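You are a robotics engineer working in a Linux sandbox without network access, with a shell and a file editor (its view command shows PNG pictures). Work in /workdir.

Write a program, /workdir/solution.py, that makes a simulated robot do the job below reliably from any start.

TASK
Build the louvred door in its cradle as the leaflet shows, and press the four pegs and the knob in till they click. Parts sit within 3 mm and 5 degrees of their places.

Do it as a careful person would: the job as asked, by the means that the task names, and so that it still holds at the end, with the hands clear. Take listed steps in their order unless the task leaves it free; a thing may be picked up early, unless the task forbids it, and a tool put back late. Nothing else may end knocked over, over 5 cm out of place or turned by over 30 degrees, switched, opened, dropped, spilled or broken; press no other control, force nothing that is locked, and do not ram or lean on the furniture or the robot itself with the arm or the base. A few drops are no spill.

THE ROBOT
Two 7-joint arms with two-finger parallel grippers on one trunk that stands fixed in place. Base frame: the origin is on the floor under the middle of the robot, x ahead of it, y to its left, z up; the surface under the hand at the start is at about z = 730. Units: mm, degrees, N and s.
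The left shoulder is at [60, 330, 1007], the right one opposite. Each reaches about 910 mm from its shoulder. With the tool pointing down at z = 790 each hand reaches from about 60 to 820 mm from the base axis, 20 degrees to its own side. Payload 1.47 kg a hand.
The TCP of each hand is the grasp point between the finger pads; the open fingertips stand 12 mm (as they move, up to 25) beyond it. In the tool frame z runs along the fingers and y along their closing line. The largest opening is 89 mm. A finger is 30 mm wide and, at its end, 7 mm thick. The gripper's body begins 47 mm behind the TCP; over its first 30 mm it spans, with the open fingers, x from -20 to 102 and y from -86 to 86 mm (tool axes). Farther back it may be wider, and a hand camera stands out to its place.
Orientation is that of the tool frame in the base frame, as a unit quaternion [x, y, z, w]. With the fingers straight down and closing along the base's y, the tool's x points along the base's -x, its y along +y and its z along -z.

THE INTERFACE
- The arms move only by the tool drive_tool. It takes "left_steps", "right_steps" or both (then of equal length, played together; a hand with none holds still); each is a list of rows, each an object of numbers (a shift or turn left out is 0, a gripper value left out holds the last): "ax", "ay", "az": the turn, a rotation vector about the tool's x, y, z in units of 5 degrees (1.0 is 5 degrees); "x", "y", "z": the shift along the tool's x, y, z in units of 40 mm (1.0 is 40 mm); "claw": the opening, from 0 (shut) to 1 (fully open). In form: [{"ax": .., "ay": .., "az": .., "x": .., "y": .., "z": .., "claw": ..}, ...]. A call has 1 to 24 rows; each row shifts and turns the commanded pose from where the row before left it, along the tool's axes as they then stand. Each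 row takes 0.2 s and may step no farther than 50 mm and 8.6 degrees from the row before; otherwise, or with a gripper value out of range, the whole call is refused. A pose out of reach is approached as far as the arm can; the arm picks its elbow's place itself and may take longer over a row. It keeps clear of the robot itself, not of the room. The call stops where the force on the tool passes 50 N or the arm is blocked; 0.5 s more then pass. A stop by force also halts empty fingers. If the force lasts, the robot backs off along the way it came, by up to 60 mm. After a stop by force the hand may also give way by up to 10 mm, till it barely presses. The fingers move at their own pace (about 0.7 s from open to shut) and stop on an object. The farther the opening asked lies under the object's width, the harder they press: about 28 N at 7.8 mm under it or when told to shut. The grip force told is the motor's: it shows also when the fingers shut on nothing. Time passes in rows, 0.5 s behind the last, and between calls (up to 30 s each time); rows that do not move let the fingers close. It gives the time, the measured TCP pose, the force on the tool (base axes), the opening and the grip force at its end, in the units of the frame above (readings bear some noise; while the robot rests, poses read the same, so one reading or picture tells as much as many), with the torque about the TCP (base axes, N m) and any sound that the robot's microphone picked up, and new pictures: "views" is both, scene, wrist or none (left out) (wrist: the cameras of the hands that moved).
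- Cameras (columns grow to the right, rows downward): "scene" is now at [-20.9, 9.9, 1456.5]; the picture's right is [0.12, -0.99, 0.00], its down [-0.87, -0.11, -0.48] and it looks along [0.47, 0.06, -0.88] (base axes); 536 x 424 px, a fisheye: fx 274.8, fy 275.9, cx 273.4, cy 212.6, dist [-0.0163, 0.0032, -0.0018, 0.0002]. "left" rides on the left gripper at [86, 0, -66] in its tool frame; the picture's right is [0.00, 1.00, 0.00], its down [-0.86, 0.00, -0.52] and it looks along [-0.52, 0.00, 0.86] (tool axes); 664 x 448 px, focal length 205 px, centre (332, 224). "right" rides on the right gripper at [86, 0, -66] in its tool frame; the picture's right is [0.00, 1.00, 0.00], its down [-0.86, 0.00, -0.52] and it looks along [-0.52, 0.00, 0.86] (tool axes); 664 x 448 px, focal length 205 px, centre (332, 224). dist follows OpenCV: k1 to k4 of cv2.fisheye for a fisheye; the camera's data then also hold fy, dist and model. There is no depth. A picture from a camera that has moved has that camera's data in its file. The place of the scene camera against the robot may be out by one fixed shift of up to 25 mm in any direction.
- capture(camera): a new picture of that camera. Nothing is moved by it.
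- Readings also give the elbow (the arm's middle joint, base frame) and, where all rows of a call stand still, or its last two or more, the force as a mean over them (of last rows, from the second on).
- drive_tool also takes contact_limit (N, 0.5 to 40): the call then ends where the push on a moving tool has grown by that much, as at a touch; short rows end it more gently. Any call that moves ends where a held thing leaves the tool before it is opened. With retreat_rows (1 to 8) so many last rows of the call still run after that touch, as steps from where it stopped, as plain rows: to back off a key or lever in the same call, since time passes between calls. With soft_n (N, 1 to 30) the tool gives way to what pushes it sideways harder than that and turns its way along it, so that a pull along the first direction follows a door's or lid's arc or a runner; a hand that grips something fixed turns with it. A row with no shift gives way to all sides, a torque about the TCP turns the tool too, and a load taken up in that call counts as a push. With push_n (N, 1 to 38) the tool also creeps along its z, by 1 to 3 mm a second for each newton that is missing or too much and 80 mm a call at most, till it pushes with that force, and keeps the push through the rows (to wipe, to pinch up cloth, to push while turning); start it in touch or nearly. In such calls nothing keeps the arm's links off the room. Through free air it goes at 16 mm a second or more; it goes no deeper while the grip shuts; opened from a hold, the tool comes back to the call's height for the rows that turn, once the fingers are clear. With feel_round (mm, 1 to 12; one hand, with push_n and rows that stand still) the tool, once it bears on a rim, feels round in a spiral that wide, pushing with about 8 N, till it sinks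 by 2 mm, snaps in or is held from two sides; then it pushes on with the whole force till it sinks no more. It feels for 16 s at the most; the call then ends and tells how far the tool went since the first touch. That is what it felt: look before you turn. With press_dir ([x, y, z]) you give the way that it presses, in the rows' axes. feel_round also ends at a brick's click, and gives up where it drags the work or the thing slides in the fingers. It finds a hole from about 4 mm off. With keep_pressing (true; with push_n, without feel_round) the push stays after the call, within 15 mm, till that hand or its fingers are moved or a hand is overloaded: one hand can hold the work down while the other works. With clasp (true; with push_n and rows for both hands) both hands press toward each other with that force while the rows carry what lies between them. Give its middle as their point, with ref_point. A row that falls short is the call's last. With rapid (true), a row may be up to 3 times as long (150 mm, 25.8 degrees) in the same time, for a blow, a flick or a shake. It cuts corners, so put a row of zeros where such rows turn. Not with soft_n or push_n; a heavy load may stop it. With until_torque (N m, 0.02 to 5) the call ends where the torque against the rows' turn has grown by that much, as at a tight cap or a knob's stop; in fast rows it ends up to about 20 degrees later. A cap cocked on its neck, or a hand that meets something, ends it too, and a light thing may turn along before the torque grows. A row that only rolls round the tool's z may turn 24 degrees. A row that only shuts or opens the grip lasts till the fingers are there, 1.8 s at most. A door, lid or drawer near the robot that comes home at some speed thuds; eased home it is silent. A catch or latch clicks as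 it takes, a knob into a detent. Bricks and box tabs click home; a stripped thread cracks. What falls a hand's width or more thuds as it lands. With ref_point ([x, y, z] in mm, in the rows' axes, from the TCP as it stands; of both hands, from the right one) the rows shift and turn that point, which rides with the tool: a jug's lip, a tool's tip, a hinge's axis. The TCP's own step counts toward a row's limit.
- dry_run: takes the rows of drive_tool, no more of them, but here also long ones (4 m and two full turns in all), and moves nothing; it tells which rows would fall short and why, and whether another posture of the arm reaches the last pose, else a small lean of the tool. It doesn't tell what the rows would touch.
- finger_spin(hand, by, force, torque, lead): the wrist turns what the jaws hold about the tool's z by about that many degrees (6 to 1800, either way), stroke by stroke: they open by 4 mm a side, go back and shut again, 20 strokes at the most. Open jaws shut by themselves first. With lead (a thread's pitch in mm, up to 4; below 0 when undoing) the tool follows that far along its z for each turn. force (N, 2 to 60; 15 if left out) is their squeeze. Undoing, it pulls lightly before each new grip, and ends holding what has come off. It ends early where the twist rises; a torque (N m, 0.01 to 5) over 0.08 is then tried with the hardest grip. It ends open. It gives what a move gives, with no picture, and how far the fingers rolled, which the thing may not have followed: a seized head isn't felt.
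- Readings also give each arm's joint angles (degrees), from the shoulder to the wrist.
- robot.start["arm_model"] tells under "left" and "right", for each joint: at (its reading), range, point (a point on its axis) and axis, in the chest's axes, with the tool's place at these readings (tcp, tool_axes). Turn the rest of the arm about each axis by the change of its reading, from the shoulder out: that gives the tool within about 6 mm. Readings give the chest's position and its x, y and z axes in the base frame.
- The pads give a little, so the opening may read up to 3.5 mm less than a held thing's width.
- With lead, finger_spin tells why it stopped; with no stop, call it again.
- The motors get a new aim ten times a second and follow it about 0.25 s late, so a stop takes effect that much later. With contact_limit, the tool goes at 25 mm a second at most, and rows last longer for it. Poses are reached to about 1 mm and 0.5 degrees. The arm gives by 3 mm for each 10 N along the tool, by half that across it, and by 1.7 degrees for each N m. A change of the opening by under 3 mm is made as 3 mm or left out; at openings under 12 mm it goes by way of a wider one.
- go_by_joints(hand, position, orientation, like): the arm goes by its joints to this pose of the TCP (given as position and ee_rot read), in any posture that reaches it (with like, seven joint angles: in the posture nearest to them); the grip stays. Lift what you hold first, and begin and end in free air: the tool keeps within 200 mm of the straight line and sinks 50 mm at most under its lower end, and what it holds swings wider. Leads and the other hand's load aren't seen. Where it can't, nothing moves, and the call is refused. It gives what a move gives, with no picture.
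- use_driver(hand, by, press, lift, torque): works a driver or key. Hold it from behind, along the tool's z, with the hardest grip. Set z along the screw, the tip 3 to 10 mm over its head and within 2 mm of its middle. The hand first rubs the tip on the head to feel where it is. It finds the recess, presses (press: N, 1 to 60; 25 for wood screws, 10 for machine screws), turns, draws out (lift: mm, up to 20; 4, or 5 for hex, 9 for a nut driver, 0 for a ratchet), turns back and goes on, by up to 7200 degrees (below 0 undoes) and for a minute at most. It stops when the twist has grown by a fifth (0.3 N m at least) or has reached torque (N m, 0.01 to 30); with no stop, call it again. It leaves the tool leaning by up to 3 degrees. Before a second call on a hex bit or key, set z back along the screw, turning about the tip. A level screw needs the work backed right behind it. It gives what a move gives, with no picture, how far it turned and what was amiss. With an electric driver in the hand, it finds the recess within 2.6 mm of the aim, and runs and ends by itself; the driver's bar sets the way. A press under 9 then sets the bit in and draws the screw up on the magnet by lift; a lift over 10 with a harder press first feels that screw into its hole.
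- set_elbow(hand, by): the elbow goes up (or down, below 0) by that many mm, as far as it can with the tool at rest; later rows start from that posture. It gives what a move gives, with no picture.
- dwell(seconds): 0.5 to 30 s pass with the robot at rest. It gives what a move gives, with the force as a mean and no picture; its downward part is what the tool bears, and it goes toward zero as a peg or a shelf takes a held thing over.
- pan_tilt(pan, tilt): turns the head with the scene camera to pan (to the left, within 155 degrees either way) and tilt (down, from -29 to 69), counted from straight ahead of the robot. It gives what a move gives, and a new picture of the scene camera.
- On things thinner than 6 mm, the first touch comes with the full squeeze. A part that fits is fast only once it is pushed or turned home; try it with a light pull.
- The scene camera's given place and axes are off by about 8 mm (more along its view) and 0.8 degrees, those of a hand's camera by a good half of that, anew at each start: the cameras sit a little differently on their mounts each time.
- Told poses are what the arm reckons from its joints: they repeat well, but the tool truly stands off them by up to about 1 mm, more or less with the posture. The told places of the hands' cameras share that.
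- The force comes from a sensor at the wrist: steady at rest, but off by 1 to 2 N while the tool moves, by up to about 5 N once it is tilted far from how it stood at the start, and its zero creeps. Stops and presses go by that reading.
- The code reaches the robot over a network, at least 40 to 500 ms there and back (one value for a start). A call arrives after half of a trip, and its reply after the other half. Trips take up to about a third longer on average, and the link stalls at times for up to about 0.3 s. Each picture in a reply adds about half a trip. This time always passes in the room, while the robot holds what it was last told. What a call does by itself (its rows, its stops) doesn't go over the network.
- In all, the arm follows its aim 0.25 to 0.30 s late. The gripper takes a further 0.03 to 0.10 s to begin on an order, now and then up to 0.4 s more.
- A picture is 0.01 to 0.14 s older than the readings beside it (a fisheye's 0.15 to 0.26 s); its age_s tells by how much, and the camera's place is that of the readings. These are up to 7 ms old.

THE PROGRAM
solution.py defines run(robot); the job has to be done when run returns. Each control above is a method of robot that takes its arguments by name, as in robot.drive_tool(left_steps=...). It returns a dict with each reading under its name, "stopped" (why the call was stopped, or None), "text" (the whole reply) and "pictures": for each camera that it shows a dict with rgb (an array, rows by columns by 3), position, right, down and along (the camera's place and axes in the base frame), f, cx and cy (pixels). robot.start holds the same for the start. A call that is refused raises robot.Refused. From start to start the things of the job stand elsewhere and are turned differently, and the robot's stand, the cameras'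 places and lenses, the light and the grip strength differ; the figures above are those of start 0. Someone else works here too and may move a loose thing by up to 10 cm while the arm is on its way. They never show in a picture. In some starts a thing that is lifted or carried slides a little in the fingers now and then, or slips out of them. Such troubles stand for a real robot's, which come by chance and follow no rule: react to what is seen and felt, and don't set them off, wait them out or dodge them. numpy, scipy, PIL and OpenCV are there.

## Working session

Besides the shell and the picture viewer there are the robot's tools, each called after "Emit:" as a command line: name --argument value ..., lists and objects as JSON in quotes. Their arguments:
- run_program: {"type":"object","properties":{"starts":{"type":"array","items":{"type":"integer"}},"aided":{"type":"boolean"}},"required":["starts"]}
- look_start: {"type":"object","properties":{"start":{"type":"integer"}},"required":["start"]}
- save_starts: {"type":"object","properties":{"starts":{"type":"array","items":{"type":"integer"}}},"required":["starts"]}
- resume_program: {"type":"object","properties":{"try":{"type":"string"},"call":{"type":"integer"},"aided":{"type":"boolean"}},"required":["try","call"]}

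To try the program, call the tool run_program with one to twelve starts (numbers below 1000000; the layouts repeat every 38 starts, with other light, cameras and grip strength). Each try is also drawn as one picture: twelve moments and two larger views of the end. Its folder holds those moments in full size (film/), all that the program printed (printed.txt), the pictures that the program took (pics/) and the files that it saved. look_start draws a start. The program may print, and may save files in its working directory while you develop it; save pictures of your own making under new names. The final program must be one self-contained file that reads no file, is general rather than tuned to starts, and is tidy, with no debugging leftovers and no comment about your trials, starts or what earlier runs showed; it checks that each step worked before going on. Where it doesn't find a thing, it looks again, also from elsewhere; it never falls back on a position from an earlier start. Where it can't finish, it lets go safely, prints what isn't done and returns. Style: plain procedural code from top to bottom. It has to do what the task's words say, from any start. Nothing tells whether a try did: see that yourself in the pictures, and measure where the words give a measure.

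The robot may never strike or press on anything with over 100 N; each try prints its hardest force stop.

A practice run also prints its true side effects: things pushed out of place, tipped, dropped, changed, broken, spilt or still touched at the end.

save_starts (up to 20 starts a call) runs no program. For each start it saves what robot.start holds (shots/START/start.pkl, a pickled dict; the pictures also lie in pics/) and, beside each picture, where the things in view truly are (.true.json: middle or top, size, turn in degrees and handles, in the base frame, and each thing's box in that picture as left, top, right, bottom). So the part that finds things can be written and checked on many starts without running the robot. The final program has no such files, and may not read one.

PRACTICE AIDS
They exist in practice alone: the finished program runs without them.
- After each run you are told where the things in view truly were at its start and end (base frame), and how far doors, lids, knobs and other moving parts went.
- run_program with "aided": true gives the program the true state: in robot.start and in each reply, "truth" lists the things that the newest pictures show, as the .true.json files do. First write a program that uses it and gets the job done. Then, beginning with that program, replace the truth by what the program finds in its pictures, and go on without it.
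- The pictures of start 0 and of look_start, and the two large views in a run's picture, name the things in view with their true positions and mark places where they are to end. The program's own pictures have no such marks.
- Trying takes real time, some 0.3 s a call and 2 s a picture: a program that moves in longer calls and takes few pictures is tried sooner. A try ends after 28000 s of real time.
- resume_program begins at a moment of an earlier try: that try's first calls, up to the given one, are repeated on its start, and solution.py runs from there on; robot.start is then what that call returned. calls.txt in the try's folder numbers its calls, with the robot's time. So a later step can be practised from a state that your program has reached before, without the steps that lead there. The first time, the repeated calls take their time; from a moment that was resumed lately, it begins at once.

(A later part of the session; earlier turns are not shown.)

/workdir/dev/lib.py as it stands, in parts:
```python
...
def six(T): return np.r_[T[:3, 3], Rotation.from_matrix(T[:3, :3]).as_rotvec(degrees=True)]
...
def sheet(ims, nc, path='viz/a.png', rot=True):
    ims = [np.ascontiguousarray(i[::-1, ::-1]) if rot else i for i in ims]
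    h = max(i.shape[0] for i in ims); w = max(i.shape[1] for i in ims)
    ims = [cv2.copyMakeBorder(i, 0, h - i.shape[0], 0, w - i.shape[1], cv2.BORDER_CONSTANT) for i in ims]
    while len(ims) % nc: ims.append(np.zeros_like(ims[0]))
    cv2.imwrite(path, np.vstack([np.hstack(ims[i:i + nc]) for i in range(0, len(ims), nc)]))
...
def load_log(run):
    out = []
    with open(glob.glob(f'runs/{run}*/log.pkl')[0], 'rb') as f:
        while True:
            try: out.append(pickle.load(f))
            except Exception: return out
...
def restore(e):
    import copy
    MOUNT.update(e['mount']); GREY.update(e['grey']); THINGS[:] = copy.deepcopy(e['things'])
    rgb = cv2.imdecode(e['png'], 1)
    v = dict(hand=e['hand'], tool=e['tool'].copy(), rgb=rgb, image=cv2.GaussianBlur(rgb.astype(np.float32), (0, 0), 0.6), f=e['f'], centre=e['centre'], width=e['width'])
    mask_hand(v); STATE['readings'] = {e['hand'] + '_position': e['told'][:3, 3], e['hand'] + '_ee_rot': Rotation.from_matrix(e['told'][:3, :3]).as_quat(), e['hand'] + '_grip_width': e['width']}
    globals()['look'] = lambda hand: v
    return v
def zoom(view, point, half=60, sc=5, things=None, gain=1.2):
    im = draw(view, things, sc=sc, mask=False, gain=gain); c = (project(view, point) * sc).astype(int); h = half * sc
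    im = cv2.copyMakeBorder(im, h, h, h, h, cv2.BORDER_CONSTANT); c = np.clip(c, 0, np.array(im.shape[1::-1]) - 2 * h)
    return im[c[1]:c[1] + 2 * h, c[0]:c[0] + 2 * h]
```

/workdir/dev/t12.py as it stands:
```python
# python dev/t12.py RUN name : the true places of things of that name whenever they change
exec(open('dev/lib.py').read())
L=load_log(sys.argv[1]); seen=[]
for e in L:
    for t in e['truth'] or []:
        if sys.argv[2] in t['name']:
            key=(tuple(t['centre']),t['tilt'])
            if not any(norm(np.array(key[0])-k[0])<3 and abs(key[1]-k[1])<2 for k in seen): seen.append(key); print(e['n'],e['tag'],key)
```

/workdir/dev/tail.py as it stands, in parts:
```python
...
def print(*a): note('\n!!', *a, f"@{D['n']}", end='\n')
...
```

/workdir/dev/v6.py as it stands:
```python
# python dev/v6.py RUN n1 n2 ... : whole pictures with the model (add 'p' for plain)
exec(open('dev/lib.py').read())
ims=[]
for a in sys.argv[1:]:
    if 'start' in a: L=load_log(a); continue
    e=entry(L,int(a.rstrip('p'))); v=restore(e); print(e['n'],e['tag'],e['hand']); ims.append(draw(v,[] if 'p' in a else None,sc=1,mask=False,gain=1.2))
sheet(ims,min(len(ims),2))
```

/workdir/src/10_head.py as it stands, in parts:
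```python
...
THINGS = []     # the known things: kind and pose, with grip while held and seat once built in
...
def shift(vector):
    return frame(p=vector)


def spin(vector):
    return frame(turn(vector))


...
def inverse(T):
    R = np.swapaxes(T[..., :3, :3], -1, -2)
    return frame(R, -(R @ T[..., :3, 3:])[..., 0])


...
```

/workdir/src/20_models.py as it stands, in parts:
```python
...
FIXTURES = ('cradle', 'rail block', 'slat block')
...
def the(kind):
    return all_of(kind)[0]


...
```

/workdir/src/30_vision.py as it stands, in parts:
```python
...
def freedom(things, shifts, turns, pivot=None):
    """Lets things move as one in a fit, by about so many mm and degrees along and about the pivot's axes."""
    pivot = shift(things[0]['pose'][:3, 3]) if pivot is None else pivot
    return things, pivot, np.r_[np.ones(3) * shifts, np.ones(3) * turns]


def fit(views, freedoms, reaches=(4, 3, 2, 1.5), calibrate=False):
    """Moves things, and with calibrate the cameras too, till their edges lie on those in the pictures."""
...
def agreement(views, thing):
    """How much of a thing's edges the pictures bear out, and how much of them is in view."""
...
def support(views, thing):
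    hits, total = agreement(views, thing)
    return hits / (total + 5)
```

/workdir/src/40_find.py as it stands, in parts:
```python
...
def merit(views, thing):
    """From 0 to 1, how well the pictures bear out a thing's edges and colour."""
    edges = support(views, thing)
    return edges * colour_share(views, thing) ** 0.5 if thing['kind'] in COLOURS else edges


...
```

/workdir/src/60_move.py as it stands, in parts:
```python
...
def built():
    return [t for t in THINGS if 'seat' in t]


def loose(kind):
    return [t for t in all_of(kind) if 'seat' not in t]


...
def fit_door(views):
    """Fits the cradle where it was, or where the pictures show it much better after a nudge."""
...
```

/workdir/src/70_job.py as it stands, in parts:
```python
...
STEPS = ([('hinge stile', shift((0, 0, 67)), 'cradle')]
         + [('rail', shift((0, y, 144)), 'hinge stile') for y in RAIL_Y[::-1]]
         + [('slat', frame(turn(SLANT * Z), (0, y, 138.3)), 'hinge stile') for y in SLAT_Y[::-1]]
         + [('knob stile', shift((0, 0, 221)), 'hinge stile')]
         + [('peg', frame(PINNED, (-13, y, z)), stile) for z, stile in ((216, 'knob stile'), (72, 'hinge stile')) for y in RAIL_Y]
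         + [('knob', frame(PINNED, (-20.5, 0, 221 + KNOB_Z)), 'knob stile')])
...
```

```bash
cd /workdir; tail -12 runs/046_start70/out.txt | cut -c1-400; python dev/v6.py 046_start70 352 352p 356 358; sed -n 1,140p src/40_find.py
```

```text
survey t=723 cpu=22 cradle(495.1 160.2) slat:8
11 slat@434 
!! slat: no slat was found @434
survey t=805 cpu=23 cradle(495.1 160.2) slat:8 peg:3
11 slat@472 
!! slat: no slat was found @472
survey t=884 cpu=23 cradle(495.1 160.2) slat:8
11 slat@511 
!! slat: no slat was found @511

!! Not done: slat, knob stile, peg, peg, peg, peg, knob @511
end t=910 real=1388 cpu=162 looks=125
352 seat slat right
352 seat slat right
356 seat slat right
358 seat slat right


# ---------------------------------------------------------------- finding things

def edge_map(view):
    """For eight directions, how well each pixel would do for an edge that runs that way."""
    if 'edges' not in view:
        dx, dy = (cv2.Sobel(view['image'], -1, *order) / 8 for order in ((1, 0), (0, 1)))
        doubled = np.sum((dx + 1j * dy) ** 2, axis=2)
        slope = np.sqrt(doubled) / (25 + view['image'].mean(2))
        edges = cv2.Canny((1e4 * slope.real).astype(np.int16), (1e4 * slope.imag).astype(np.int16), 350, 600, L2gradient=True)
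        layers = []
        for k in range(8):
            wanted = (edges > 0) & (np.cos(np.angle(doubled) - np.pi * (k / 4 + 1)) > 0.77)
            near = np.exp(-(cv2.distanceTransform((~wanted).astype(np.uint8), cv2.DIST_L2, 3) / 2) ** 2)
            layers.append(near - 0.7 * cv2.blur(near, (21, 21)) - 0.1)
        view['edges'] = np.array(layers, np.float16)
    return view['edges']


def evidence(view, points, tangents, masked=True):
    pixels = project(view, points)
    way = project(view, points + tangents) - pixels
    layer = np.round(np.arctan2(way[..., 1], way[..., 0]) * 8 / np.pi).astype(int) % 8
    at = pixel_index(view, pixels)
    return edge_map(view)[(layer, *at)].astype(float) * (view['unexplained'][at] if masked else 1)


def pose_scores(views, kind, poses, count, masked=True):
    """How well about count edge samples of a shape at each of these poses agree with the pictures."""
    if len(poses) > 2000:
        return np.concatenate([pose_scores(views, kind, some, count, masked) for some in np.array_split(poses, len(poses) // 1000)])
    model = SHAPES[kind]
    chosen = slice(0, None, max(1, len(model['points']) // count) | 1)
    points, tangents = apply(poses, model['points'][chosen]), model['tangent'][chosen] @ poses[:, :3, :3].transpose(0, 2, 1)
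    total, back, weight = np.zeros(len(poses)), inverse(poses), model['weight'][chosen] ** (0 if masked else 1)
    for view in views:
        shown = facing(model, apply(back, camera(view)[None, :3, 3])[:, 0], chosen)
        which, sample = np.nonzero(shown)
        total += np.bincount(which, weight[sample] * evidence(view, points[shown], tangents[shown], masked), len(poses))
    return total / weight.sum()


def fingers_in(view):
    pad = shift((0, view['width'] / 2, fingertip(view['width'])))
    return [dict(kind='finger', view=view, pose=view['tool'] @ spin(side * Z) @ pad) for side in (0, 180)]


def calibrate_on_fingers(views):
    """Finds how each hand camera sits on its mount from where it sees that hand's fingers."""
    for hand, (reach, step) in itertools.product(HANDS, ((12, 1.5), (1.5, 0.5))):
        offsets = shift(list(itertools.product(np.arange(-reach, reach + 0.1, step), repeat=3)))
        scores = sum(pose_scores([v], 'finger', v['tool'] @ inverse(offsets) @ inverse(v['tool']) @ finger['pose'], 40, False)
                     for v in views if v['hand'] == hand for finger in fingers_in(v))
        MOUNT[hand] = offsets[scores.argmax()] @ MOUNT[hand]
    fit(views, [freedom(sum(map(fingers_in, views), []), 1e-3, 1e-3)], (2, 1.5), calibrate=True)
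    for view in views:
        mask_hand(view)


def mask_known(view):
    """Marks the pixels that lie on no edge of a known thing."""
    known = np.zeros(view['free'].shape, np.uint8)
    for thing, chosen in zip(THINGS, visible(view, THINGS) if THINGS else []):
        model = SHAPES[thing['kind']]
        points = model['points'][chosen] + np.array([-1, 0, 1])[:, None, None] * model['tangent'][chosen]
        known[pixel_index(view, project(view, apply(thing['pose'], points)))] = 1
    view['unexplained'] = view['free'] & (cv2.dilate(known, np.ones((3, 3))) == 0)


def flat_lines(view, shortest):
    """The straight edges of a picture that no known thing accounts for."""
    if 'lines' not in view:
        found = cv2.createLineSegmentDetector(scale=1.0).detect(view['image'][..., 0].astype(np.uint8))[0]
        view['lines'] = np.zeros((0, 2, 2)) if found is None else found.reshape(-1, 2, 2).astype(float)
    lines = view['lines'][norm(view['lines'][:, 1] - view['lines'][:, 0]) > shortest]
    return lines[view['unexplained'][pixel_index(view, along_lines(lines, 8))].mean(1) > 0.45]


def along_lines(lines, count):
    return lines[:, :1] + ((np.arange(count) + 0.5) / count)[:, None] * (lines[:, 1:] - lines[:, :1])


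def space_lines(views, shortest):
    """Straight edges in space from pairs of pictures, best first, and their scores in all the pictures."""
    flat = [flat_lines(view, shortest) for view in views]
    sights = [rays(view, lines) for view, lines in zip(views, flat)]
    planes = [unit(np.cross(s[:, 0], s[:, 1])) for s in sights]
    eyes = [camera(view)[:3, 3] for view in views]
    found, sources = [np.zeros((0, 2, 3))], [np.zeros((0, 2), int)]
    for i, j in itertools.combinations(range(len(views)), 2):
        depth = (planes[j] @ (eyes[j] - eyes[i])) / (sights[i] @ planes[j].T + 1e-9)
        height = eyes[i][2] + depth * sights[i][..., 2:]
        likely = np.all((depth > 40) & (height > BENCH[0, 2]) & (height < BENCH[1, 2]), axis=1)
        a, b = np.nonzero(likely & (abs(planes[i] @ planes[j].T) < 0.98))
        lines = eyes[i] + depth[a, :, b][..., None] * sights[i][a]
        start, way = flat[j][b, :1], flat[j][b, 1:] - flat[j][b, :1]
        span = np.sort(np.sum((project(views[j], lines) - start) * way, -1) / np.sum(way * way, -1), axis=1)
        shared = np.minimum(span[:, 1], 1) - np.maximum(span[:, 0], 0)
        good = (shared > 0.5 * np.maximum(span[:, 1] - span[:, 0], 1)) & np.all((lines > BENCH[0]) & (lines < BENCH[1]), axis=(1, 2))
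        found.append(lines[good])
        sources.append(np.c_[a[good] + 10000 * i, b[good] + 10000 * j])
    lines, sources = np.concatenate(found), np.concatenate(sources)
    points, tangents = along_lines(lines, 6), unit(lines[:, 1:] - lines[:, :1])
    scores = sum(np.maximum(evidence(view, points, tangents).mean(1), -0.1) for view in views)
    used, kept = set(), []
    for k in np.argsort(-scores)[:np.sum(scores > 1.2)]:
        if not used.issuperset(sources[k]):
            kept.append(k)
        used.update(sources[k])
    return lines[kept], scores[kept]


def line_frames(starts, ends, hints):
    way = unit(ends - starts)
    side = unit(np.cross(hints, way) + 1e-6 * np.cross(Y, way))
    return frame(np.stack([side, np.cross(way, side), way], -1), starts)


def poses_on_lines(kind, lines):
    """Poses that lay one of a shape's long edges on one of the lines."""
    model = SHAPES[kind]
    length = norm(model['edges'][:, 1] - model['edges'][:, 0])
    edges, anchors = model['edges'][length > 0.6 * length.max()][::16 if model['round'] else 1], []
    for anchor in np.concatenate([line_frames(edges[:, k], edges[:, 1 - k], edges[:, 2]) for k in (0, 1)]):
        if not any(abs(model['flips'] @ anchor - other)[:, :3, 2:].max(axis=(1, 2)).min() < 0.01 for other in anchors):
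            anchors.append(anchor)
    share = norm(lines[:, 1] - lines[:, 0]) / length.max()
    lines = lines[(share > 0.25) & (share < (2.2 if model['round'] else 1.15))][:300]
    ends = np.concatenate([line_frames(lines[:, k], lines[:, 1 - k], Z) for k in (0, 1)])
    rolls = spin(np.arange(0, 360, 30 if model['round'] else 15)[:, None] * Z)
    return ((ends[:, None] @ rolls)[:, :, None] @ inverse(np.array(anchors))).reshape(-1, 4, 4)


def upright(poses, height=None):
    places = poses[..., :3, 3] if height is None else poses[..., :3, 3] * (1, 1, 0) + height * Z
    return frame(turn(heading(poses)[..., None] * Z), places)


def lowest(kind, poses):
```

View /workdir/viz/a.png

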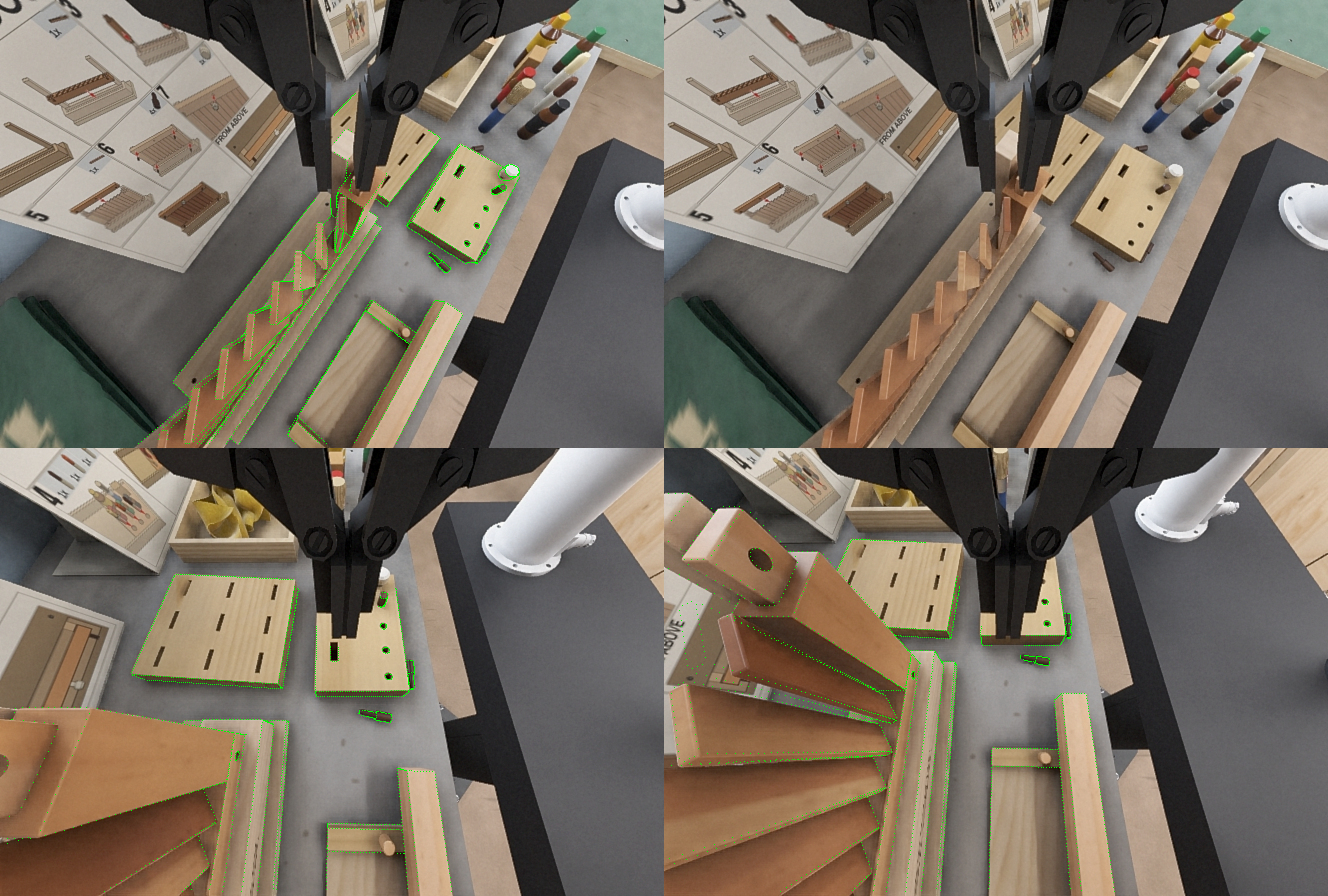

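```bash
cd /workdir; sed -n 140,386p src/40_find.py
```

```text
def lowest(kind, poses):
    frames, half = solids(poses, SHAPES[kind]['boxes'])
    return (frames[..., 2, 3] - np.sum(abs(frames[..., 2, :3]) * half, -1)).min(-1)


def apart(kind, poses, other):
    """How far the ends of a shape at these poses lie from where they are at the other pose, mm."""
    model = SHAPES[kind]
    ends = np.array([model['boxes'][:, 0].min(0), model['boxes'][:, 1].max(0)]) * ((0, 0, 1) if model['round'] else 1)
    ends = np.concatenate([ends, ends * (-1, 1, 1)])
    return norm(apply(poses, ends)[..., None, :, :] - apply(other @ model['flips'], ends)).max(-1).min(-1)


def overlap(kind, poses):
    """How deep a shape at these poses runs into known things. Parts may stand in the blocks."""
    others = [t for t in THINGS if 'block' not in kind + t['kind'] or {kind, t['kind']} <= set(FIXTURES)]
    return -clearance(solids(poses, SHAPES[kind]['cores']), solids_of(others, 'cores'), 0).min(-1)


def tints(pixels):
    return np.log(pixels + 4) @ np.array([[1, -2, 1], [1, 0, -1], [1 / 3, 1 / 3, 1 / 3]]).T


def measure_grey(views):
    bench = np.array(list(itertools.product(range(300, 650, 10), range(-400, 400, 10), [TABLE + 1])))
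    frames, half = solids_of(THINGS)
    for hand in HANDS:
        samples = []
        for view in [v for v in views if v['hand'] == hand]:
            at = pixel_index(view, project(view, bench))
            samples.append(view['image'][at][view['free'][at] & ~blocked(camera(view)[:3, 3], bench, frames, half)])
        GREY[hand] = np.median(tints(np.concatenate(samples)), axis=0)


def colour_map(view, kind):
    """How much each pixel has a part's colour, from 0 to 1."""
    if kind not in view:
        colour, spread = COLOURS[kind]
        view[kind] = np.exp(-0.5 * norm((tints(view['image']) - GREY[view['hand']] - colour) / spread) ** 2).astype(np.float32)
    return view[kind] * view['free']


def colour_sum(views, kind, points):
    return sum(colour_map(view, kind)[pixel_index(view, project(view, points))] for view in views)


def spine(kind, count=9):
    """Points along a shape's long axis."""
    boxes = SHAPES[kind]['boxes']
    low, high = boxes[:, 0].min(0), boxes[:, 1].max(0)
    return along_lines(np.array([[low, high]]) * (high - low == max(high - low)), count)[0]


def colour_share(views, thing):
    """The share of a part's unhidden length that has the right colour, at its middle or beside a sheen on it."""
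    points = apply(thing['pose'], spine(thing['kind'], 15) + 2.5 * np.array([0 * X, X, Y, -X, -Y])[:, None])
    values, (frames, half) = [[0]], solids_of(without(thing), 'cores')
    for view in views:
        at = pixel_index(view, project(view, points))
        shown = view['free'][at][0] & ~blocked(camera(view)[:3, 3], points[0], frames, half)
        values.append(np.minimum(1, 2 * colour_map(view, thing['kind'])[at].max(0)[shown]))
    return np.concatenate(values).mean()


def poses_on_colour(views, kind):
    """Poses of a small round part around the points that have its colour in several pictures."""
    heights, spots = np.arange(TABLE + 4, BENCH[1, 2], 2), [np.zeros((0, 3))]
    for view in views:
        blurred = cv2.GaussianBlur(colour_map(view, kind), (0, 0), 2)
        sight = rays(view, np.argwhere((blurred == cv2.dilate(blurred, np.ones((7, 7)))) & (blurred > 0.25))[:, ::-1])
        eye = camera(view)[:3, 3]
        sight = sight[sight[:, 2] < -0.2]
        points = eye + ((heights - eye[2]) / sight[:, 2:])[..., None] * sight[:, None]
        scores = colour_sum(views, kind, points) * np.all((points > BENCH[0]) & (points < BENCH[1]), -1)
        spots.append(points[np.arange(len(points)), (scores - heights / 200).argmax(1)][scores.max(1) > 0.8])
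    spots = np.concatenate(spots)
    near = clearance(solids(shift(spots), np.zeros((1, 2, 3))), solids_of(THINGS), 40)[:, 0]
    spots = spots[np.minimum(near, spots[:, 2] - TABLE) < 32]
    spots, seeds = spots[np.argsort(-colour_sum(views, kind, spots))], []
    while len(spots) and len(seeds) < 60:
        seeds.append(spots[0])
        spots = spots[norm(spots - spots[0]) > 6]
    leans = [turn(yaw * Z) @ turn(tilt * X) for tilt, step in ((0, 360), (25, 45), (50, 30), (72, 20), (90, 10), (108, 20), (180, 360))
             for yaw in range(0, 360, step)]
    return (shift(np.reshape(seeds, (-1, 1, 1, 3))) @ frame(leans)[:, None] @ shift(np.arange(-15, 16, 5)[:, None] * Z)).reshape(-1, 4, 4)


def distinct(kind, poses, count):
    out = []
    while len(poses) and len(out) < count:
        out.append(poses[0])
        poses = poses[apart(kind, poses, poses[0]) > 8]
    return np.reshape(out, (-1, 4, 4))


def best_poses(views, kind, poses, keep):
    """The few distinct poses that, after some nudging, agree best with the pictures. Half of these may not show a part."""
    def colour(some, seen):
        return colour_sum(seen, kind, apply(some, spine(kind, 5))).mean(1) if kind in COLOURS else np.zeros(len(some))

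    def score(some, count):
        each = np.sort([pose_scores([view], kind, some, count) + share * colour(some, [view]) for view in views], axis=0)
        return each[len(views) // 2 * (kind in STORES):].sum(0) - 2 * (some[:, 2, 2] < 0.9) * ('stile' in kind)

    share = 0.04 if SHAPES[kind]['round'] else 0.15
    if kind in COLOURS and not SHAPES[kind]['round']:
        poses = poses[np.argsort(-colour(poses, views))[:15000]]
    poses = poses[np.argsort(-score(poses, 70 if SHAPES[kind]['round'] else 30))[:3000]]
    poses = distinct(kind, poses[overlap(kind, poses) < 6], 80)
    extent = abs(SHAPES[kind]['boxes']).max(axis=(0, 1))
    free = np.r_[1, 1, 1, 57 / np.hypot(np.roll(extent, 1), np.roll(extent, 2))] * ((1, 1, 0, 0, 0, 1) if kind in FIXTURES else 1)
    nudges = np.concatenate([np.zeros((1, 6)), np.diag(free), -np.diag(free)])
    for step in (4, 3, 2, 2, 1):
        scores = score((poses[:, None] @ twist(step * nudges)).reshape(-1, 4, 4), 60).reshape(len(poses), len(nudges))
        gain = np.maximum(scores - scores[:, :1], 0)
        poses = poses @ twist(step * gain @ nudges / (gain.max(1, keepdims=True) + 1e-9))
    return distinct(kind, poses[np.argsort(-score(poses, 120))], keep)


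def merit(views, thing):
    """From 0 to 1, how well the pictures bear out a thing's edges and colour."""
    edges = support(views, thing)
    return edges * colour_share(views, thing) ** 0.5 if thing['kind'] in COLOURS else edges


def turn_right_way(views, peg):
    """Turns a lying peg's pose end for end if the pictures show its colour to be wider at the tip than at the head."""
    wider = 0
    for view in views:
        aside = unit(np.cross(apply(inverse(peg['pose']), camera(view)[None, :3, 3])[0], Z))
        points = np.array([z * Z + r * aside for z in range(4, 17, 2) for r in (-5.5, -4.5, 4.5, 5.5)])
        wider += colour_sum([view], 'peg', apply(peg['pose'], points)).sum() - colour_sum([view], 'peg', apply(peg['pose'], -points)).sum()
    if wider < -1 and peg['pose'][2, 2] < 0.5:
        peg['pose'] = peg['pose'] @ spin(180 * X)
        fit(views, [freedom([peg], (3, 3, 0.7), 2)], (3, 2, 1.5))


def settle(views, part):
    """Sets a round part's pose upright, or a peg's flat on the bench or on its block, if it is nearly so."""
    place, axis = part['pose'][:3, 3], part['pose'][:3, 2]
    if axis[2] > 0.98:
        part['pose'] = frame(turn(np.degrees(np.cross(axis, Z))) @ part['pose'][:3, :3], place)
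        fit(views, [freedom([part], (2, 2, 0.7), 0.05)], (2, 1.5))
    for level in (TABLE + 6, TABLE + 36):
        if part['kind'] == 'peg' and abs(axis[2]) < 0.3 and abs(place[2] - level) < 5:
            flat = frame(turn(np.degrees(np.cross(axis, unit(axis * (1, 1, 0))))) @ part['pose'][:3, :3], (*place[:2], level))
            if clearance(solids(flat, SHAPES['peg']['cores']), solids_of(without(part), 'cores')).min() > -3:
                part['pose'] = flat


def search_near(views, part):
    """Looks for a part that may have rolled or been nudged a little from its pose."""
    kind, middle = part['kind'], shift(part['pose'][:3, 3])
    lying = kind == 'peg' and abs(part['pose'][2, 2]) < 0.5
    yaws = np.add.outer((0, 180)[:1 + lying], np.linspace(-24, 24, 9)).reshape(-1, 1)
    steps = shift([(x, y, 0) for x in range(-14, 15, 2) for y in range(-14, 15, 2)])
    poses = (steps[:, None] @ middle @ spin(yaws * Z) @ inverse(middle) @ part['pose']).reshape(-1, 4, 4)
    scores = pose_scores(views, kind, poses, 120, False) + 0.1 * colour_sum(views, kind, apply(poses, spine(kind, 5))).mean(1)
    poses, tried = poses[np.argsort(-scores)[:300]], [(merit(views, part) + (0.02 if kind == 'peg' else 0.15), part['pose'])]
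    THINGS[:] = without(part)
    for pose in distinct(kind, poses[overlap(kind, poses) < 3], 6):
        guess = dict(kind=kind, pose=pose)
        fit(views, [freedom([guess], (3, 3, 0.3), (0.5, 0.5, 4) if lying else 2)], (3, 2, 1.5))
        tried.append((merit(views, guess) - 0.12 * (pose[:3, 2] @ part['pose'][:3, 2] < 0), guess['pose']))
    THINGS.append(part)
    part['pose'] = max(tried, key=lambda pair: pair[0])[1]


def rests(thing):
    """Whether a part lies on the bench or touches a known thing."""
    gap = clearance(solids_of([thing]), solids_of(without(thing))).min()
    return min(gap, lowest(thing['kind'], thing['pose']) - TABLE) < (20 if 'stile' in thing['kind'] else 3)


def search(views, kind, count, least=0.5):
    """Adds up to count things of this kind, as far as the pictures show them."""
    if count < 1:
        return
    model, tried = SHAPES[kind], []
    for view in views:
        mask_known(view)
    poses = poses_on_colour(views, kind) if model['round'] else poses_on_lines(kind, space_lines(views, 12)[0])
    if kind in FIXTURES:
        poses = upright(poses[(poses[:, 2, 2] > 0.985) & (abs(poses[:, 2, 3] - TABLE) < 12)], TABLE)
    else:
        poses = poses[poses[:, 0, 3] < max(t['pose'][0, 3] for t in THINGS if t['kind'] in FIXTURES) + 125]
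    poses = poses[lowest(kind, poses) > TABLE - 10]
    for pose in best_poses(views, kind, poses, 20 if model['round'] else 3 + 3 * count):
        thing = dict(kind=kind, pose=pose)
        loose = freedom([thing], (5, 5, 0.1), (0.02, 0.02, 3)) if kind in FIXTURES else freedom([thing], 4, 8)
        fit(views, [loose], (2, 2, 1.5) if model['round'] else (4, 3, 2, 1.5))
        if kind == 'peg':
            turn_right_way(views, thing)
        toppled = 'stile' in kind and thing['pose'][2, 2] < 0.9
        tried.append((merit(views, thing) * (1 if rests(thing) and not toppled else 0.85), thing))
        if kind == 'peg':
            settle(views, thing)
    for value, thing in sorted(tried, key=lambda pair: -pair[0]):
        if count and value > least and overlap(kind, thing['pose']) < (2 if value < 0.6 else 5):
            thing['merit'] = value
            THINGS.append(thing)
            count -= 1


def take_stock(views, kinds):
    """Adds the parts of these kinds that stand in their places in the blocks."""
    guesses = [dict(kind=kind, pose=the(STORES[kind][0])['pose'] @ pose) for kind in kinds for pose in STORES[kind][1]]
    guesses = [t for t in guesses if all(apart(t['kind'], t['pose'], o['pose']) > 15 for o in all_of(t['kind']))]
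    THINGS.extend(guesses)
    fit(views, [freedom([t], (2, 2, 0.5), 2) for t in guesses])
    for t in guesses: t['merit'] = merit(views, t)
    THINGS[:] = without(*[t for t in guesses if merit(views, t) < 0.42])
    return guesses


def bare_bench(view):
    """Marks the pixels that show nothing but the bench, lit or in shadow."""
    redness, warmth, brightness = np.moveaxis(tints(cv2.blur(view['image'], (3, 3))) - GREY[view['hand']], -1, 0)
    grey = (abs(redness) < 0.1) & (abs(warmth) < 0.17) & (brightness > -0.9) & (brightness < 0.3) & view['free']
    return cv2.erode(grey.astype(np.uint8), np.ones((5, 5))) > 0


def map_clutter(views):
    """Notes as columns what stands on the bench and is no part of the job. Upright edges may go on in a rounded top."""
    for view in views:
        mask_known(view)
    lines, scores = space_lines(views, 6)
    lines = lines[scores > 1.5]
    points = along_lines(lines, 12).reshape(-1, 3)
    columns = along_lines(np.stack([points, points * (1, 1, 0) + TABLE * Z], 1), 8)
    solid = sum(bare_bench(view)[pixel_index(view, project(view, columns))] for view in views).sum(1) < len(views) / 6
    to_known = clearance(solids(shift(columns), np.zeros((1, 2, 3))), solids_of(THINGS))[..., 0]
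    on_bench = (points[:, 0] > the('rail block')['pose'][0, 3] - 80) & (points[:, 2] > TABLE + 14)
    kept = np.flatnonzero(on_bench & solid & (to_known[:, 0] > 9) & (to_known.min(1) > 4))
    company = [len(set(kept[near] // 12)) for near in cKDTree(points[kept]).query_ball_point(points[kept], 15)]
    kept = kept[(np.array(company) > 2) | (points[kept, 2] < TABLE + 100) & (to_known[kept].min(1) > 19)]
    steep = (abs(unit(lines[:, 1] - lines[:, 0])[:, 2]) > 0.95).repeat(12) & (points[:, 2] > TABLE + 40)
    heights, tops = np.maximum(points[:, 2], (TABLE + 108) * steep), {}
    for cell, height in zip(map(tuple, np.round(points[kept, :2] / 10) * 10), heights[kept]):
        tops[cell] = max(tops.get(cell, 0), height)
    CLUTTER[:] = [((x - 4, y - 4, TABLE), (x + 4, y + 4, z)) for (x, y), z in tops.items()]


def clear_clutter(parts):
    """Drops the low columns of clutter that have turned out to be these parts."""
    near = clearance(clutter_solids(), solids_of(parts))
    CLUTTER[:] = [box for box, gap in zip(CLUTTER, near) if gap > 8 or box[1][2] > TABLE + 35]
```

```bash
cd /workdir; cat > dev/k2.py <<'E'
# merit of the built parts in the later surveys
exec(open('dev/lib.py').read())
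for run in sys.argv[1:]:
    L=load_log(run); groups=[]; 
    for i,e in enumerate(L):
        if e['tag']=='survey':
            if i and L[i-1]['tag']=='survey' and len(groups[-1])<12: groups[-1].append(e)
            else: groups.append([e])
    for g in groups[1:]:
        if len(g)<12: continue
        views=[restore(e) for e in g]
        if not built(): continue
        if run.endswith('70') and len(loose('slat'))+len(built())<13+0 and not any(t['seat'][1,3]<-100 and t['kind']=='slat' for t in built()):
            THINGS.append(dict(kind='slat',seat=STEPS[11][1],pose=np.eye(4)))
        THINGS[:]=[t for t in THINGS if 'seat' in t or t['kind'] in FIXTURES+('rack',)]
        fit_door(views)
        print(run,g[0]['n'],' '.join(f"{t['kind'][0]}{100*merit(views,t):.0f}/{100*support(views,t):.0f}" for t in built()))
E
python dev/k2.py 046_start62 046_start63 046_start67 046_start68 046_start70 046_start72 046_start74 046_start75 039_start35 038_start33
```

```text
046_start62 384 s75/78 s81/82 s56/60 s75/77 s70/72 s80/81 s73/75 s77/78 s78/79 r58/59 r63/66 h42/47 k69/70
046_start62 681 s74/76 s76/77 s59/61 s79/81 s82/84 s75/76 s75/76 s77/79 s70/71 r56/58 r55/57 h51/55 k70/71 p72/76 p76/82 p66/76 p55/73
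046_start63 378 s84/85 s86/88 s73/77 s73/74 s84/85 s80/84 s75/78 s84/85 s84/86 r68/71 r0/46 h64/67 k64/65
046_start67 403 s65/66 s83/84 s66/67 s62/65 s83/84 s73/74 s68/72 s78/79 s85/86 r67/70 r0/84 h54/56 k69/70
046_start68 393 s75/76 s76/77 s78/80 s74/74 s77/78 s71/72 s70/71 s79/80 s74/75 r9/25 h60/62 r65/67
046_start68 458 s81/82 s77/78 s58/63 s79/80 s76/77 s78/81 s71/72 s85/87 s63/64 r31/35 h61/63 r72/75 k70/71
046_start70 364 s78/79 s81/81 s79/81 s75/75 s78/79 s82/83 s78/79 s79/80 r62/65 r73/74 h58/59 s27/27
046_start70 402 s83/84 s79/80 s79/80 s74/75 s73/74 s83/84 s83/83 s80/81 r63/65 r68/69 h62/63 s28/29
046_start70 440 s76/77 s76/76 s78/79 s79/79 s78/78 s83/84 s78/79 s79/79 r64/68 r69/70 h62/65 s26/26
046_start70 478 s79/79 s74/74 s77/78 s74/75 s75/75 s80/81 s76/76 s76/76 r62/67 r71/72 h62/64 s28/29
046_start72 360 s55/56 s75/76 s72/73 s67/69 s67/68 s76/77 s75/79 s71/72 s82/82 r67/68 r38/42 h57/61 k65/76
046_start72 523 s69/71 s72/74 s73/74 s62/66 s73/74 s77/77 s69/77 s74/76 s80/81 r66/66 r45/49 h55/58 k65/74 p76/77 p79/82
046_start74 83 h74/75
046_start74 478 h63/65 s70/70 s77/77 s73/74 s70/70 s74/75 s76/76 s76/77 s71/72 s81/81 r70/73 r72/73
046_start74 538 h63/67 s73/73 s69/70 s80/82 s72/72 s69/69 s82/82 s77/78 s82/83 s79/79 r68/73 r71/72 k70/70
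046_start74 767 h61/64 s76/77 s78/79 s79/80 s69/70 s76/76 s76/77 s68/69 s82/83 s76/77 r70/72 r71/72 k68/69 p81/84 p59/63 p68/81
046_start75 371 s89/89 s87/88 s89/91 s82/83 s79/80 s87/88 s72/73 s83/83 s81/82 r70/73 r75/77 h65/67 k75/76
046_start75 501 s86/86 s85/86 s90/92 s87/88 s79/80 s87/88 s73/74 s80/81 s84/85 r70/72 r78/79 h68/70 k74/75 p74/77 p70/75
039_start35 365 s74/75 s81/81 s59/60 s66/68 s71/72 s71/72 s76/78 s71/72 s76/76 r44/45 r54/55 h46/47 k46/47
038_start33 434 s44/45 s27/27 s31/32 s35/36 s25/26 s24/25 s41/42 s39/40 s33/34 r33/34 r35/37 h26/27 k29/31
038_start33 715 s31/32 s32/32 s30/30 s46/47 s34/34 s33/33 s65/66 s36/37 s33/33 r36/36 r39/41 h29/31 k25/27 p53/54 p62/70 p68/72
038_start33 767 s37/38 s32/33 s23/23 s40/42 s27/27 s39/39 s47/48 s22/23 s40/41 r40/40 r35/36 h32/34 k25/26 p59/60 p81/85 p73/76
```

```bash
cd /workdir; cat > dev/k3.py <<'E'
exec(open('dev/lib.py').read())
L=load_log('046_start70'); g=[e for e in L if e['tag']=='survey' and 360<e['n']<400][:12]
views=[restore(e) for e in g]
THINGS[:]=[t for t in THINGS if 'seat' in t or t['kind'] in FIXTURES+('rack',)]
fit_door(views)
p=dict(kind='slat',seat=STEPS[11][1],pose=the('cradle')['pose']@STEPS[11][1]); THINGS.append(p); P=p['pose']
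print(merit(views,p))
for k in range(3):
    fit(views,[freedom([p],2,(3,3,8))],(5,4,3,2,1.5)); print(six(inverse(P)@p['pose']),merit(views,p))
print([t for t in g[-1]['truth'] if 'slat' in t['name']][-3:])
sheet([zoom(v,P[:3,3],half=55,sc=4,things=[dict(p,pose=P)]) for v in views[1:3]+views[4:5]+views[7:9]+views[10:11]],3)
E
python dev/k3.py; grep -E '^11 slat' runs/046_start70/out.txt | head -1;  python dev/t12.py 046_start70 slat | tail -4
```

```text
0.2505200880696917
[-0.09  0.6  -0.21 -0.    1.49  0.13] 0.37108292875134
[-0.16  0.6  -0.16  0.15  1.6  -0.45] 0.3817999439915643
[-0.15  0.6  -0.16  0.22  1.58 -0.38] 0.3816524778438453
[{'name': 'louvre slat', 'centre': [495.0, 216.0, 868.0], 'size': [30.0, 6.0, 145.0], 'yaw': 124.0, 'tilt': 0, 'foot_top_z': [796.0, 941.0]}, {'name': 'louvre slat', 'centre': [495.0, 132.0, 868.0], 'size': [30.0, 6.0, 145.0], 'yaw': -55.0, 'tilt': 0, 'foot_top_z': [796.0, 941.0]}, {'name': 'louvre slat', 'centre': [494.0, 47.0, 869.0], 'size': [30.0, 6.0, 145.0], 'yaw': -55.0, 'tilt': 1, 'foot_top_z': [796.0, 941.0]}]
11 slat@327 | R c8 w6 t15>15 d1.2 m78@331 g6.0 T(-0.2 0.6 11.1) m28@352 m29@358 
341 grip slat ((453.0, 65.0, 914.0), 0)
343 grip slat ((474.0, 57.0, 914.0), 0)
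345 grip slat ((495.0, 47.0, 916.0), 0)
352 seat slat ((494.0, 47.0, 869.0), 1)
```

View /workdir/viz/a.png

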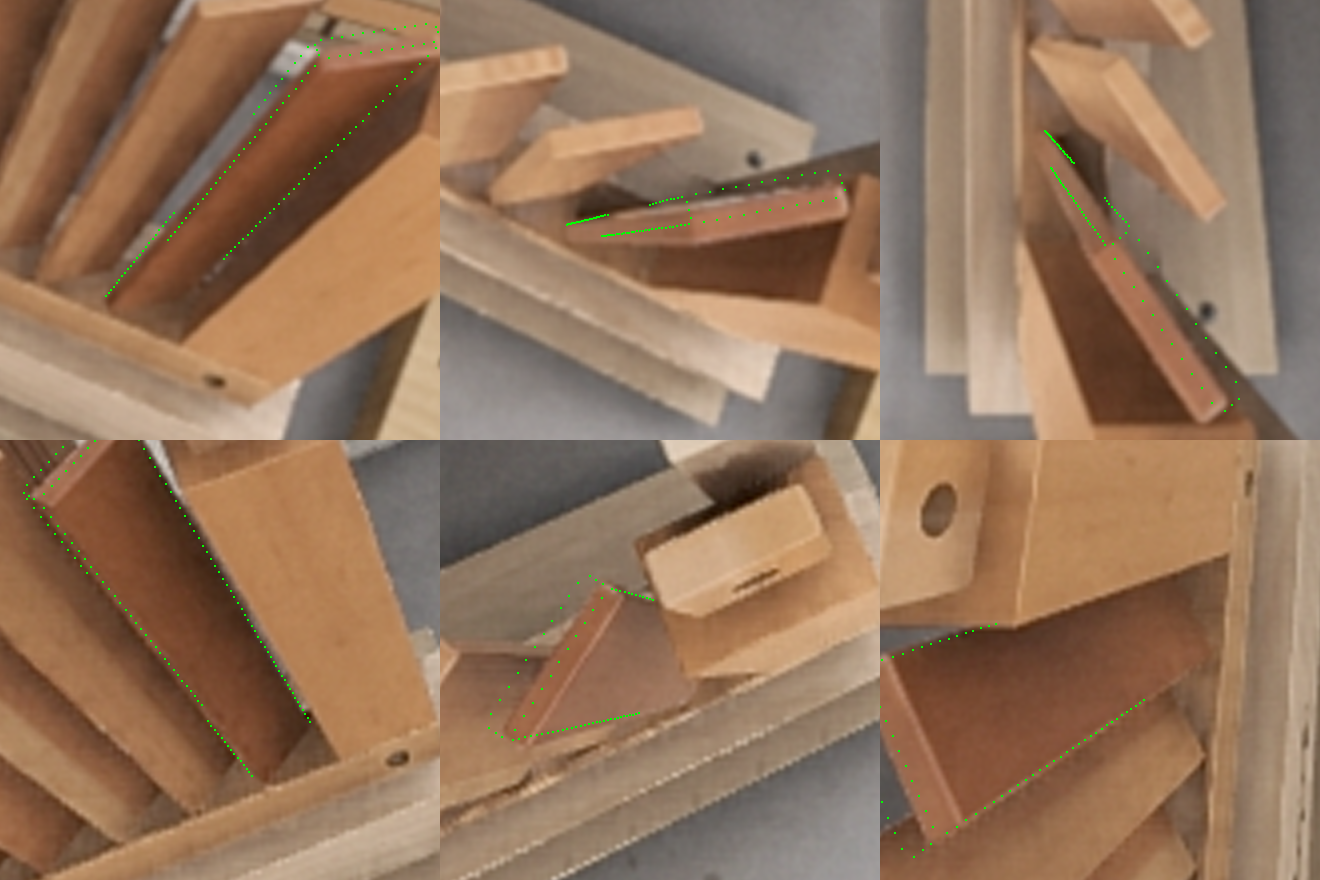

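```bash
cd /workdir; cat > dev/k4.py <<'E'
exec(open('dev/lib.py').read())
for d in sorted(glob.glob('runs/0[34]*_start*')):
    if not os.path.exists(d+'/log.pkl') or not os.path.exists(d+'/out.txt'): continue
    o=[l for l in open(d+'/out.txt') if l.startswith('12 knob st')]
    if not o: continue
    L=load_log(d[5:]); es=[e for e in L if e['tag'] in('pick knob stile','seat slat') and e['truth']]
    if not es: continue
    k=[i for i,e in enumerate(es) if e['tag']=='pick knob stile']
    e=es[k[0]-1] if k and k[0] else es[-1]
    T=[t for t in e['truth'] if ('slat' in t['name'] and 'block' not in t['name'] or 'rail' in t['name'] and 'block' not in t['name'])]
    import re
    print(d[5:], len(T), [(t['name'][-4:],t['centre'][1:],t['tilt']) for t in T if t['tilt']%180 or t['centre'][2] not in (868,874)], re.findall(r'[~Tt]\([^)]*\)',o[0])[:3])
E
python dev/k4.py
```

```text
032_start0 11 [] ['T(0.1 0.2 24.0)']
032_start2 11 [] ['T(0.3 -0.1 24.5)']
032_start3 11 [] ['T(0.1 0.4 24.7)']
032_start4 11 [] ['T(0.5 0.1 23.7)']
032_start6 11 [] ['T(-0.2 -0.3 24.1)']
033_start0 11 [] ['~(0.9 0.3 7.4)', 'T(0.4 -0.6 24.2)']
033_start10 11 [] ['~(0.2 0.3 -6.1)', 't(0.9 3.0 -6.3)', '~(0.4 0.8 -1.0)']
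033_start6 11 [] ['~(0.4 0.5 21.7)', 'T(0.4 1.5 22.7)']
033_start8 11 [] ['T(0.3 -0.2 24.9)']
033_start9 11 [] ['T(-0.2 -0.7 23.3)']
038_start18 11 [('slat', [133.0, 868.0], 1), ('slat', [49.0, 869.0], 1)] ['T(0.5 -0.3 23.7)']
038_start19 11 [] ['T(0.2 -0.2 24.5)']
038_start23 11 [] ['T(-0.2 0.1 25.3)']
038_start28 11 [] ['T(-0.3 0.4 24.7)']
038_start33 11 [] ['T(0.1 0.9 24.6)']
039_start12 11 [] ['T(-0.2 -0.3 24.0)']
039_start15 11 [] ['T(0.3 0.0 24.2)']
039_start17 11 [] ['T(0.2 0.3 24.0)']
039_start22 11 [] ['T(0.3 -0.1 24.8)']
039_start26 11 [] ['~(0.2 1.2 11.7)', 'T(-0.9 1.5 25.4)']
039_start27 11 [] ['T(0.7 0.3 24.0)']
039_start31 11 [] ['T(0.3 -0.9 23.8)']
039_start35 11 [] ['T(-0.1 0.4 24.4)']
039_start7 11 [] ['T(0.4 -0.7 23.4)']
043_start13 11 [] ['~(0.2 -0.4 4.5)', 'T(-0.0 0.4 25.0)']
043_start14 11 [('slat', [389.0, 733.0], 90)] ['T(-0.1 0.5 25.2)']
043_start16 11 [] ['T(-0.2 0.4 25.4)']
043_start20 11 [] ['T(0.1 0.5 26.1)']
043_start21 11 [('slat', [130.0, 733.0], 90)] ['T(0.8 0.2 24.6)']
046_start62 11 [] ['T(-0.2 -0.1 24.3)']
046_start63 11 [] ['~(-0.3 0.2 -1.7)', 't(-1.7 -0.6 7.2)', 'T(0.5 -1.1 23.7)']
046_start67 11 [] ['~(0.5 -0.2 -1.5)', 't(0.1 -1.3 -0.2)', '~(0.5 -0.9 -0.1)']
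046_start68 11 [] ['~(0.3 -0.3 -1.0)', 't(-0.1 -0.0 6.4)', '~(0.4 -0.2 13.3)']
046_start72 11 [] ['T(-0.5 0.1 24.2)']
046_start74 11 [] ['~(0.2 0.3 -2.9)', 't(3.4 -0.3 -1.2)', '~(0.5 0.2 -1.7)']
046_start75 11 [] ['T(-0.1 -0.3 24.6)']
```

```bash
cd /workdir; cat >> dev/k3.py <<'E'
best=None
for lean in (-3,-2,-1,0,1,2,3):
  for lx in (-1,0,1):
    foot=P@shift(-63*Z); p['pose']=foot@spin((lx,lean,0))@shift(63*Z)
    fit(views,[freedom([p],(0.5,0.5,1),(1,1,1),foot)],(3,2,1.5)); m=merit(views,p)
    if best is None or m>best[0]: best=(m,p['pose'])
    if m>0.35: print(lean,lx,six(inverse(P)@p['pose']),m)
p['pose']=best[1]
sheet([zoom(v,P[:3,3],half=55,sc=4,things=[p]) for v in views[1:3]+views[4:5]+views[7:9]+views[10:11]],3)
E
python dev/k3.py | tail -12
```

```text
-2 -1 [-1.41  0.13 -0.24 -0.05 -1.64 -0.09] 0.7178299322949083
-2 0 [-1.41  0.11 -0.26  0.   -1.64 -0.11] 0.7227900692727509
-2 1 [-1.41  0.09 -0.26  0.03 -1.63 -0.07] 0.7240602845348064
-1 -1 [-1.44  0.14 -0.21 -0.06 -1.6  -0.25] 0.7316459106046184
-1 0 [-1.42  0.12 -0.24 -0.   -1.6  -0.24] 0.7143343234380214
-1 1 [-1.43  0.09 -0.25  0.04 -1.58 -0.25] 0.7281403600098382
0 -1 [ 0.28  0.81 -0.29 -0.79  1.1   1.18] 0.3529477434454393
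0 0 [ 0.24  0.47 -0.16 -0.15  1.16  0.73] 0.3651319902300859
0 1 [ 0.29 -0.47 -0.21  0.85  1.12  0.96] 0.35184242175876446
1 -1 [ 0.54  1.12 -0.18 -1.34  1.06  0.38] 0.35687964243793824
1 0 [ 0.45  0.38 -0.12 -0.08  1.14 -0.32] 0.36828988269712154
1 1 [ 0.51 -0.65 -0.16  0.77  1.09 -0.01] 0.36943825181650514
```

View /workdir/viz/a.png

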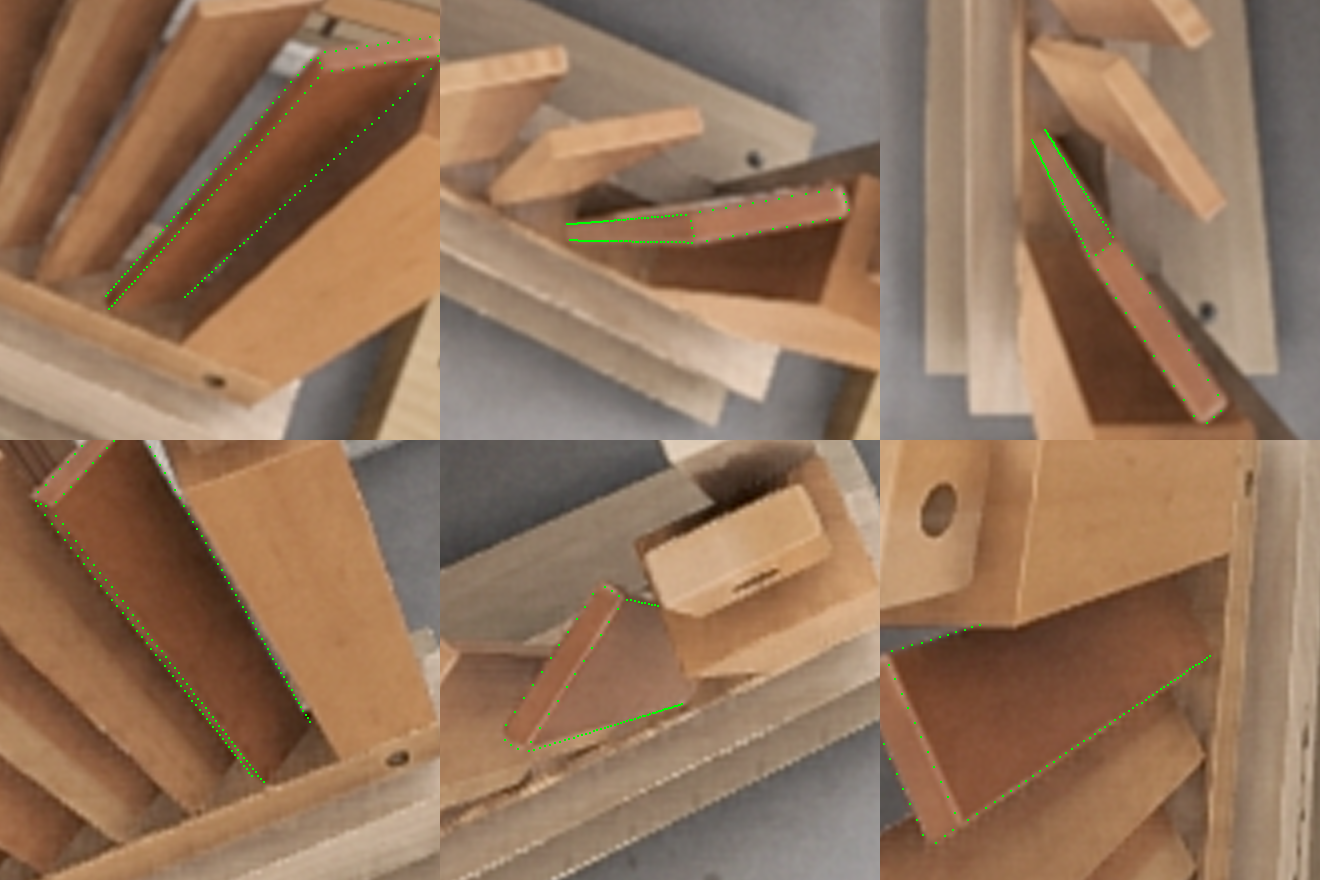

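```bash
cd /workdir; cat > dev/k5.py <<'E'
# totals of the door in the approach views, by kind
exec(open('dev/lib.py').read())
import collections
acc=collections.defaultdict(list)
for d in sorted(glob.glob('runs/046_start*'))+sorted(glob.glob('runs/039_start*')):
    L=load_log(d[5:])
    for i,e in enumerate(L[:-1]):
        if not e['tag'].startswith('grip'): continue
        p=[t for t in e['things'] if 'grip' in t]
        if not p: continue
        c=[t for t in e['things'] if t['kind']=='cradle'][0]['pose']; rel=(inverse(c)@p[0]['pose'])[:3,3]
        if abs(rel[0])>110 or abs(rel[1])>220 or (p[0]['kind']=='slat' and i%3): continue
        v=restore(e); h,t=np.sum([agreement([v], t) for t in [the('cradle')]+[t for t in built() if 'home' in t]],axis=0)
        acc[p[0]['kind']].append((t,h))
for k,a in acc.items():
    a=np.array(a); print(k,len(a),np.percentile(a[:,0],[0,2,5,10,25,50,75]).round())
E
python dev/k5.py; cat runs/03[89]*/out.txt runs/04*/out.txt | grep -oE '\) m[0-9]+@' | grep -oE '[0-9]+' | sort -n | head -30 | tr '\n' ' '
```

```text
hinge stile 55 [ 80.  82.  84.  86.  91. 102. 108.]
rail 120 [ 103.  138.  222.  243.  420.  451. 1506.]
slat 174 [ 102.  199.  218.  240.  335.  419. 1556.]
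knob stile 74 [  5.   6.  14.  33.  54. 102. 271.]
peg 195 [ 169.  188.  225.  273.  334.  468. 1590.]
knob 51 [ 560.  561.  601.  618.  715.  755. 2359.]
4 14 19 22 28 39 46 50 53 55 56 57 57 58 59 59 59 59 60 60 62 62 63 63 64 64 64 65 65 65 
```

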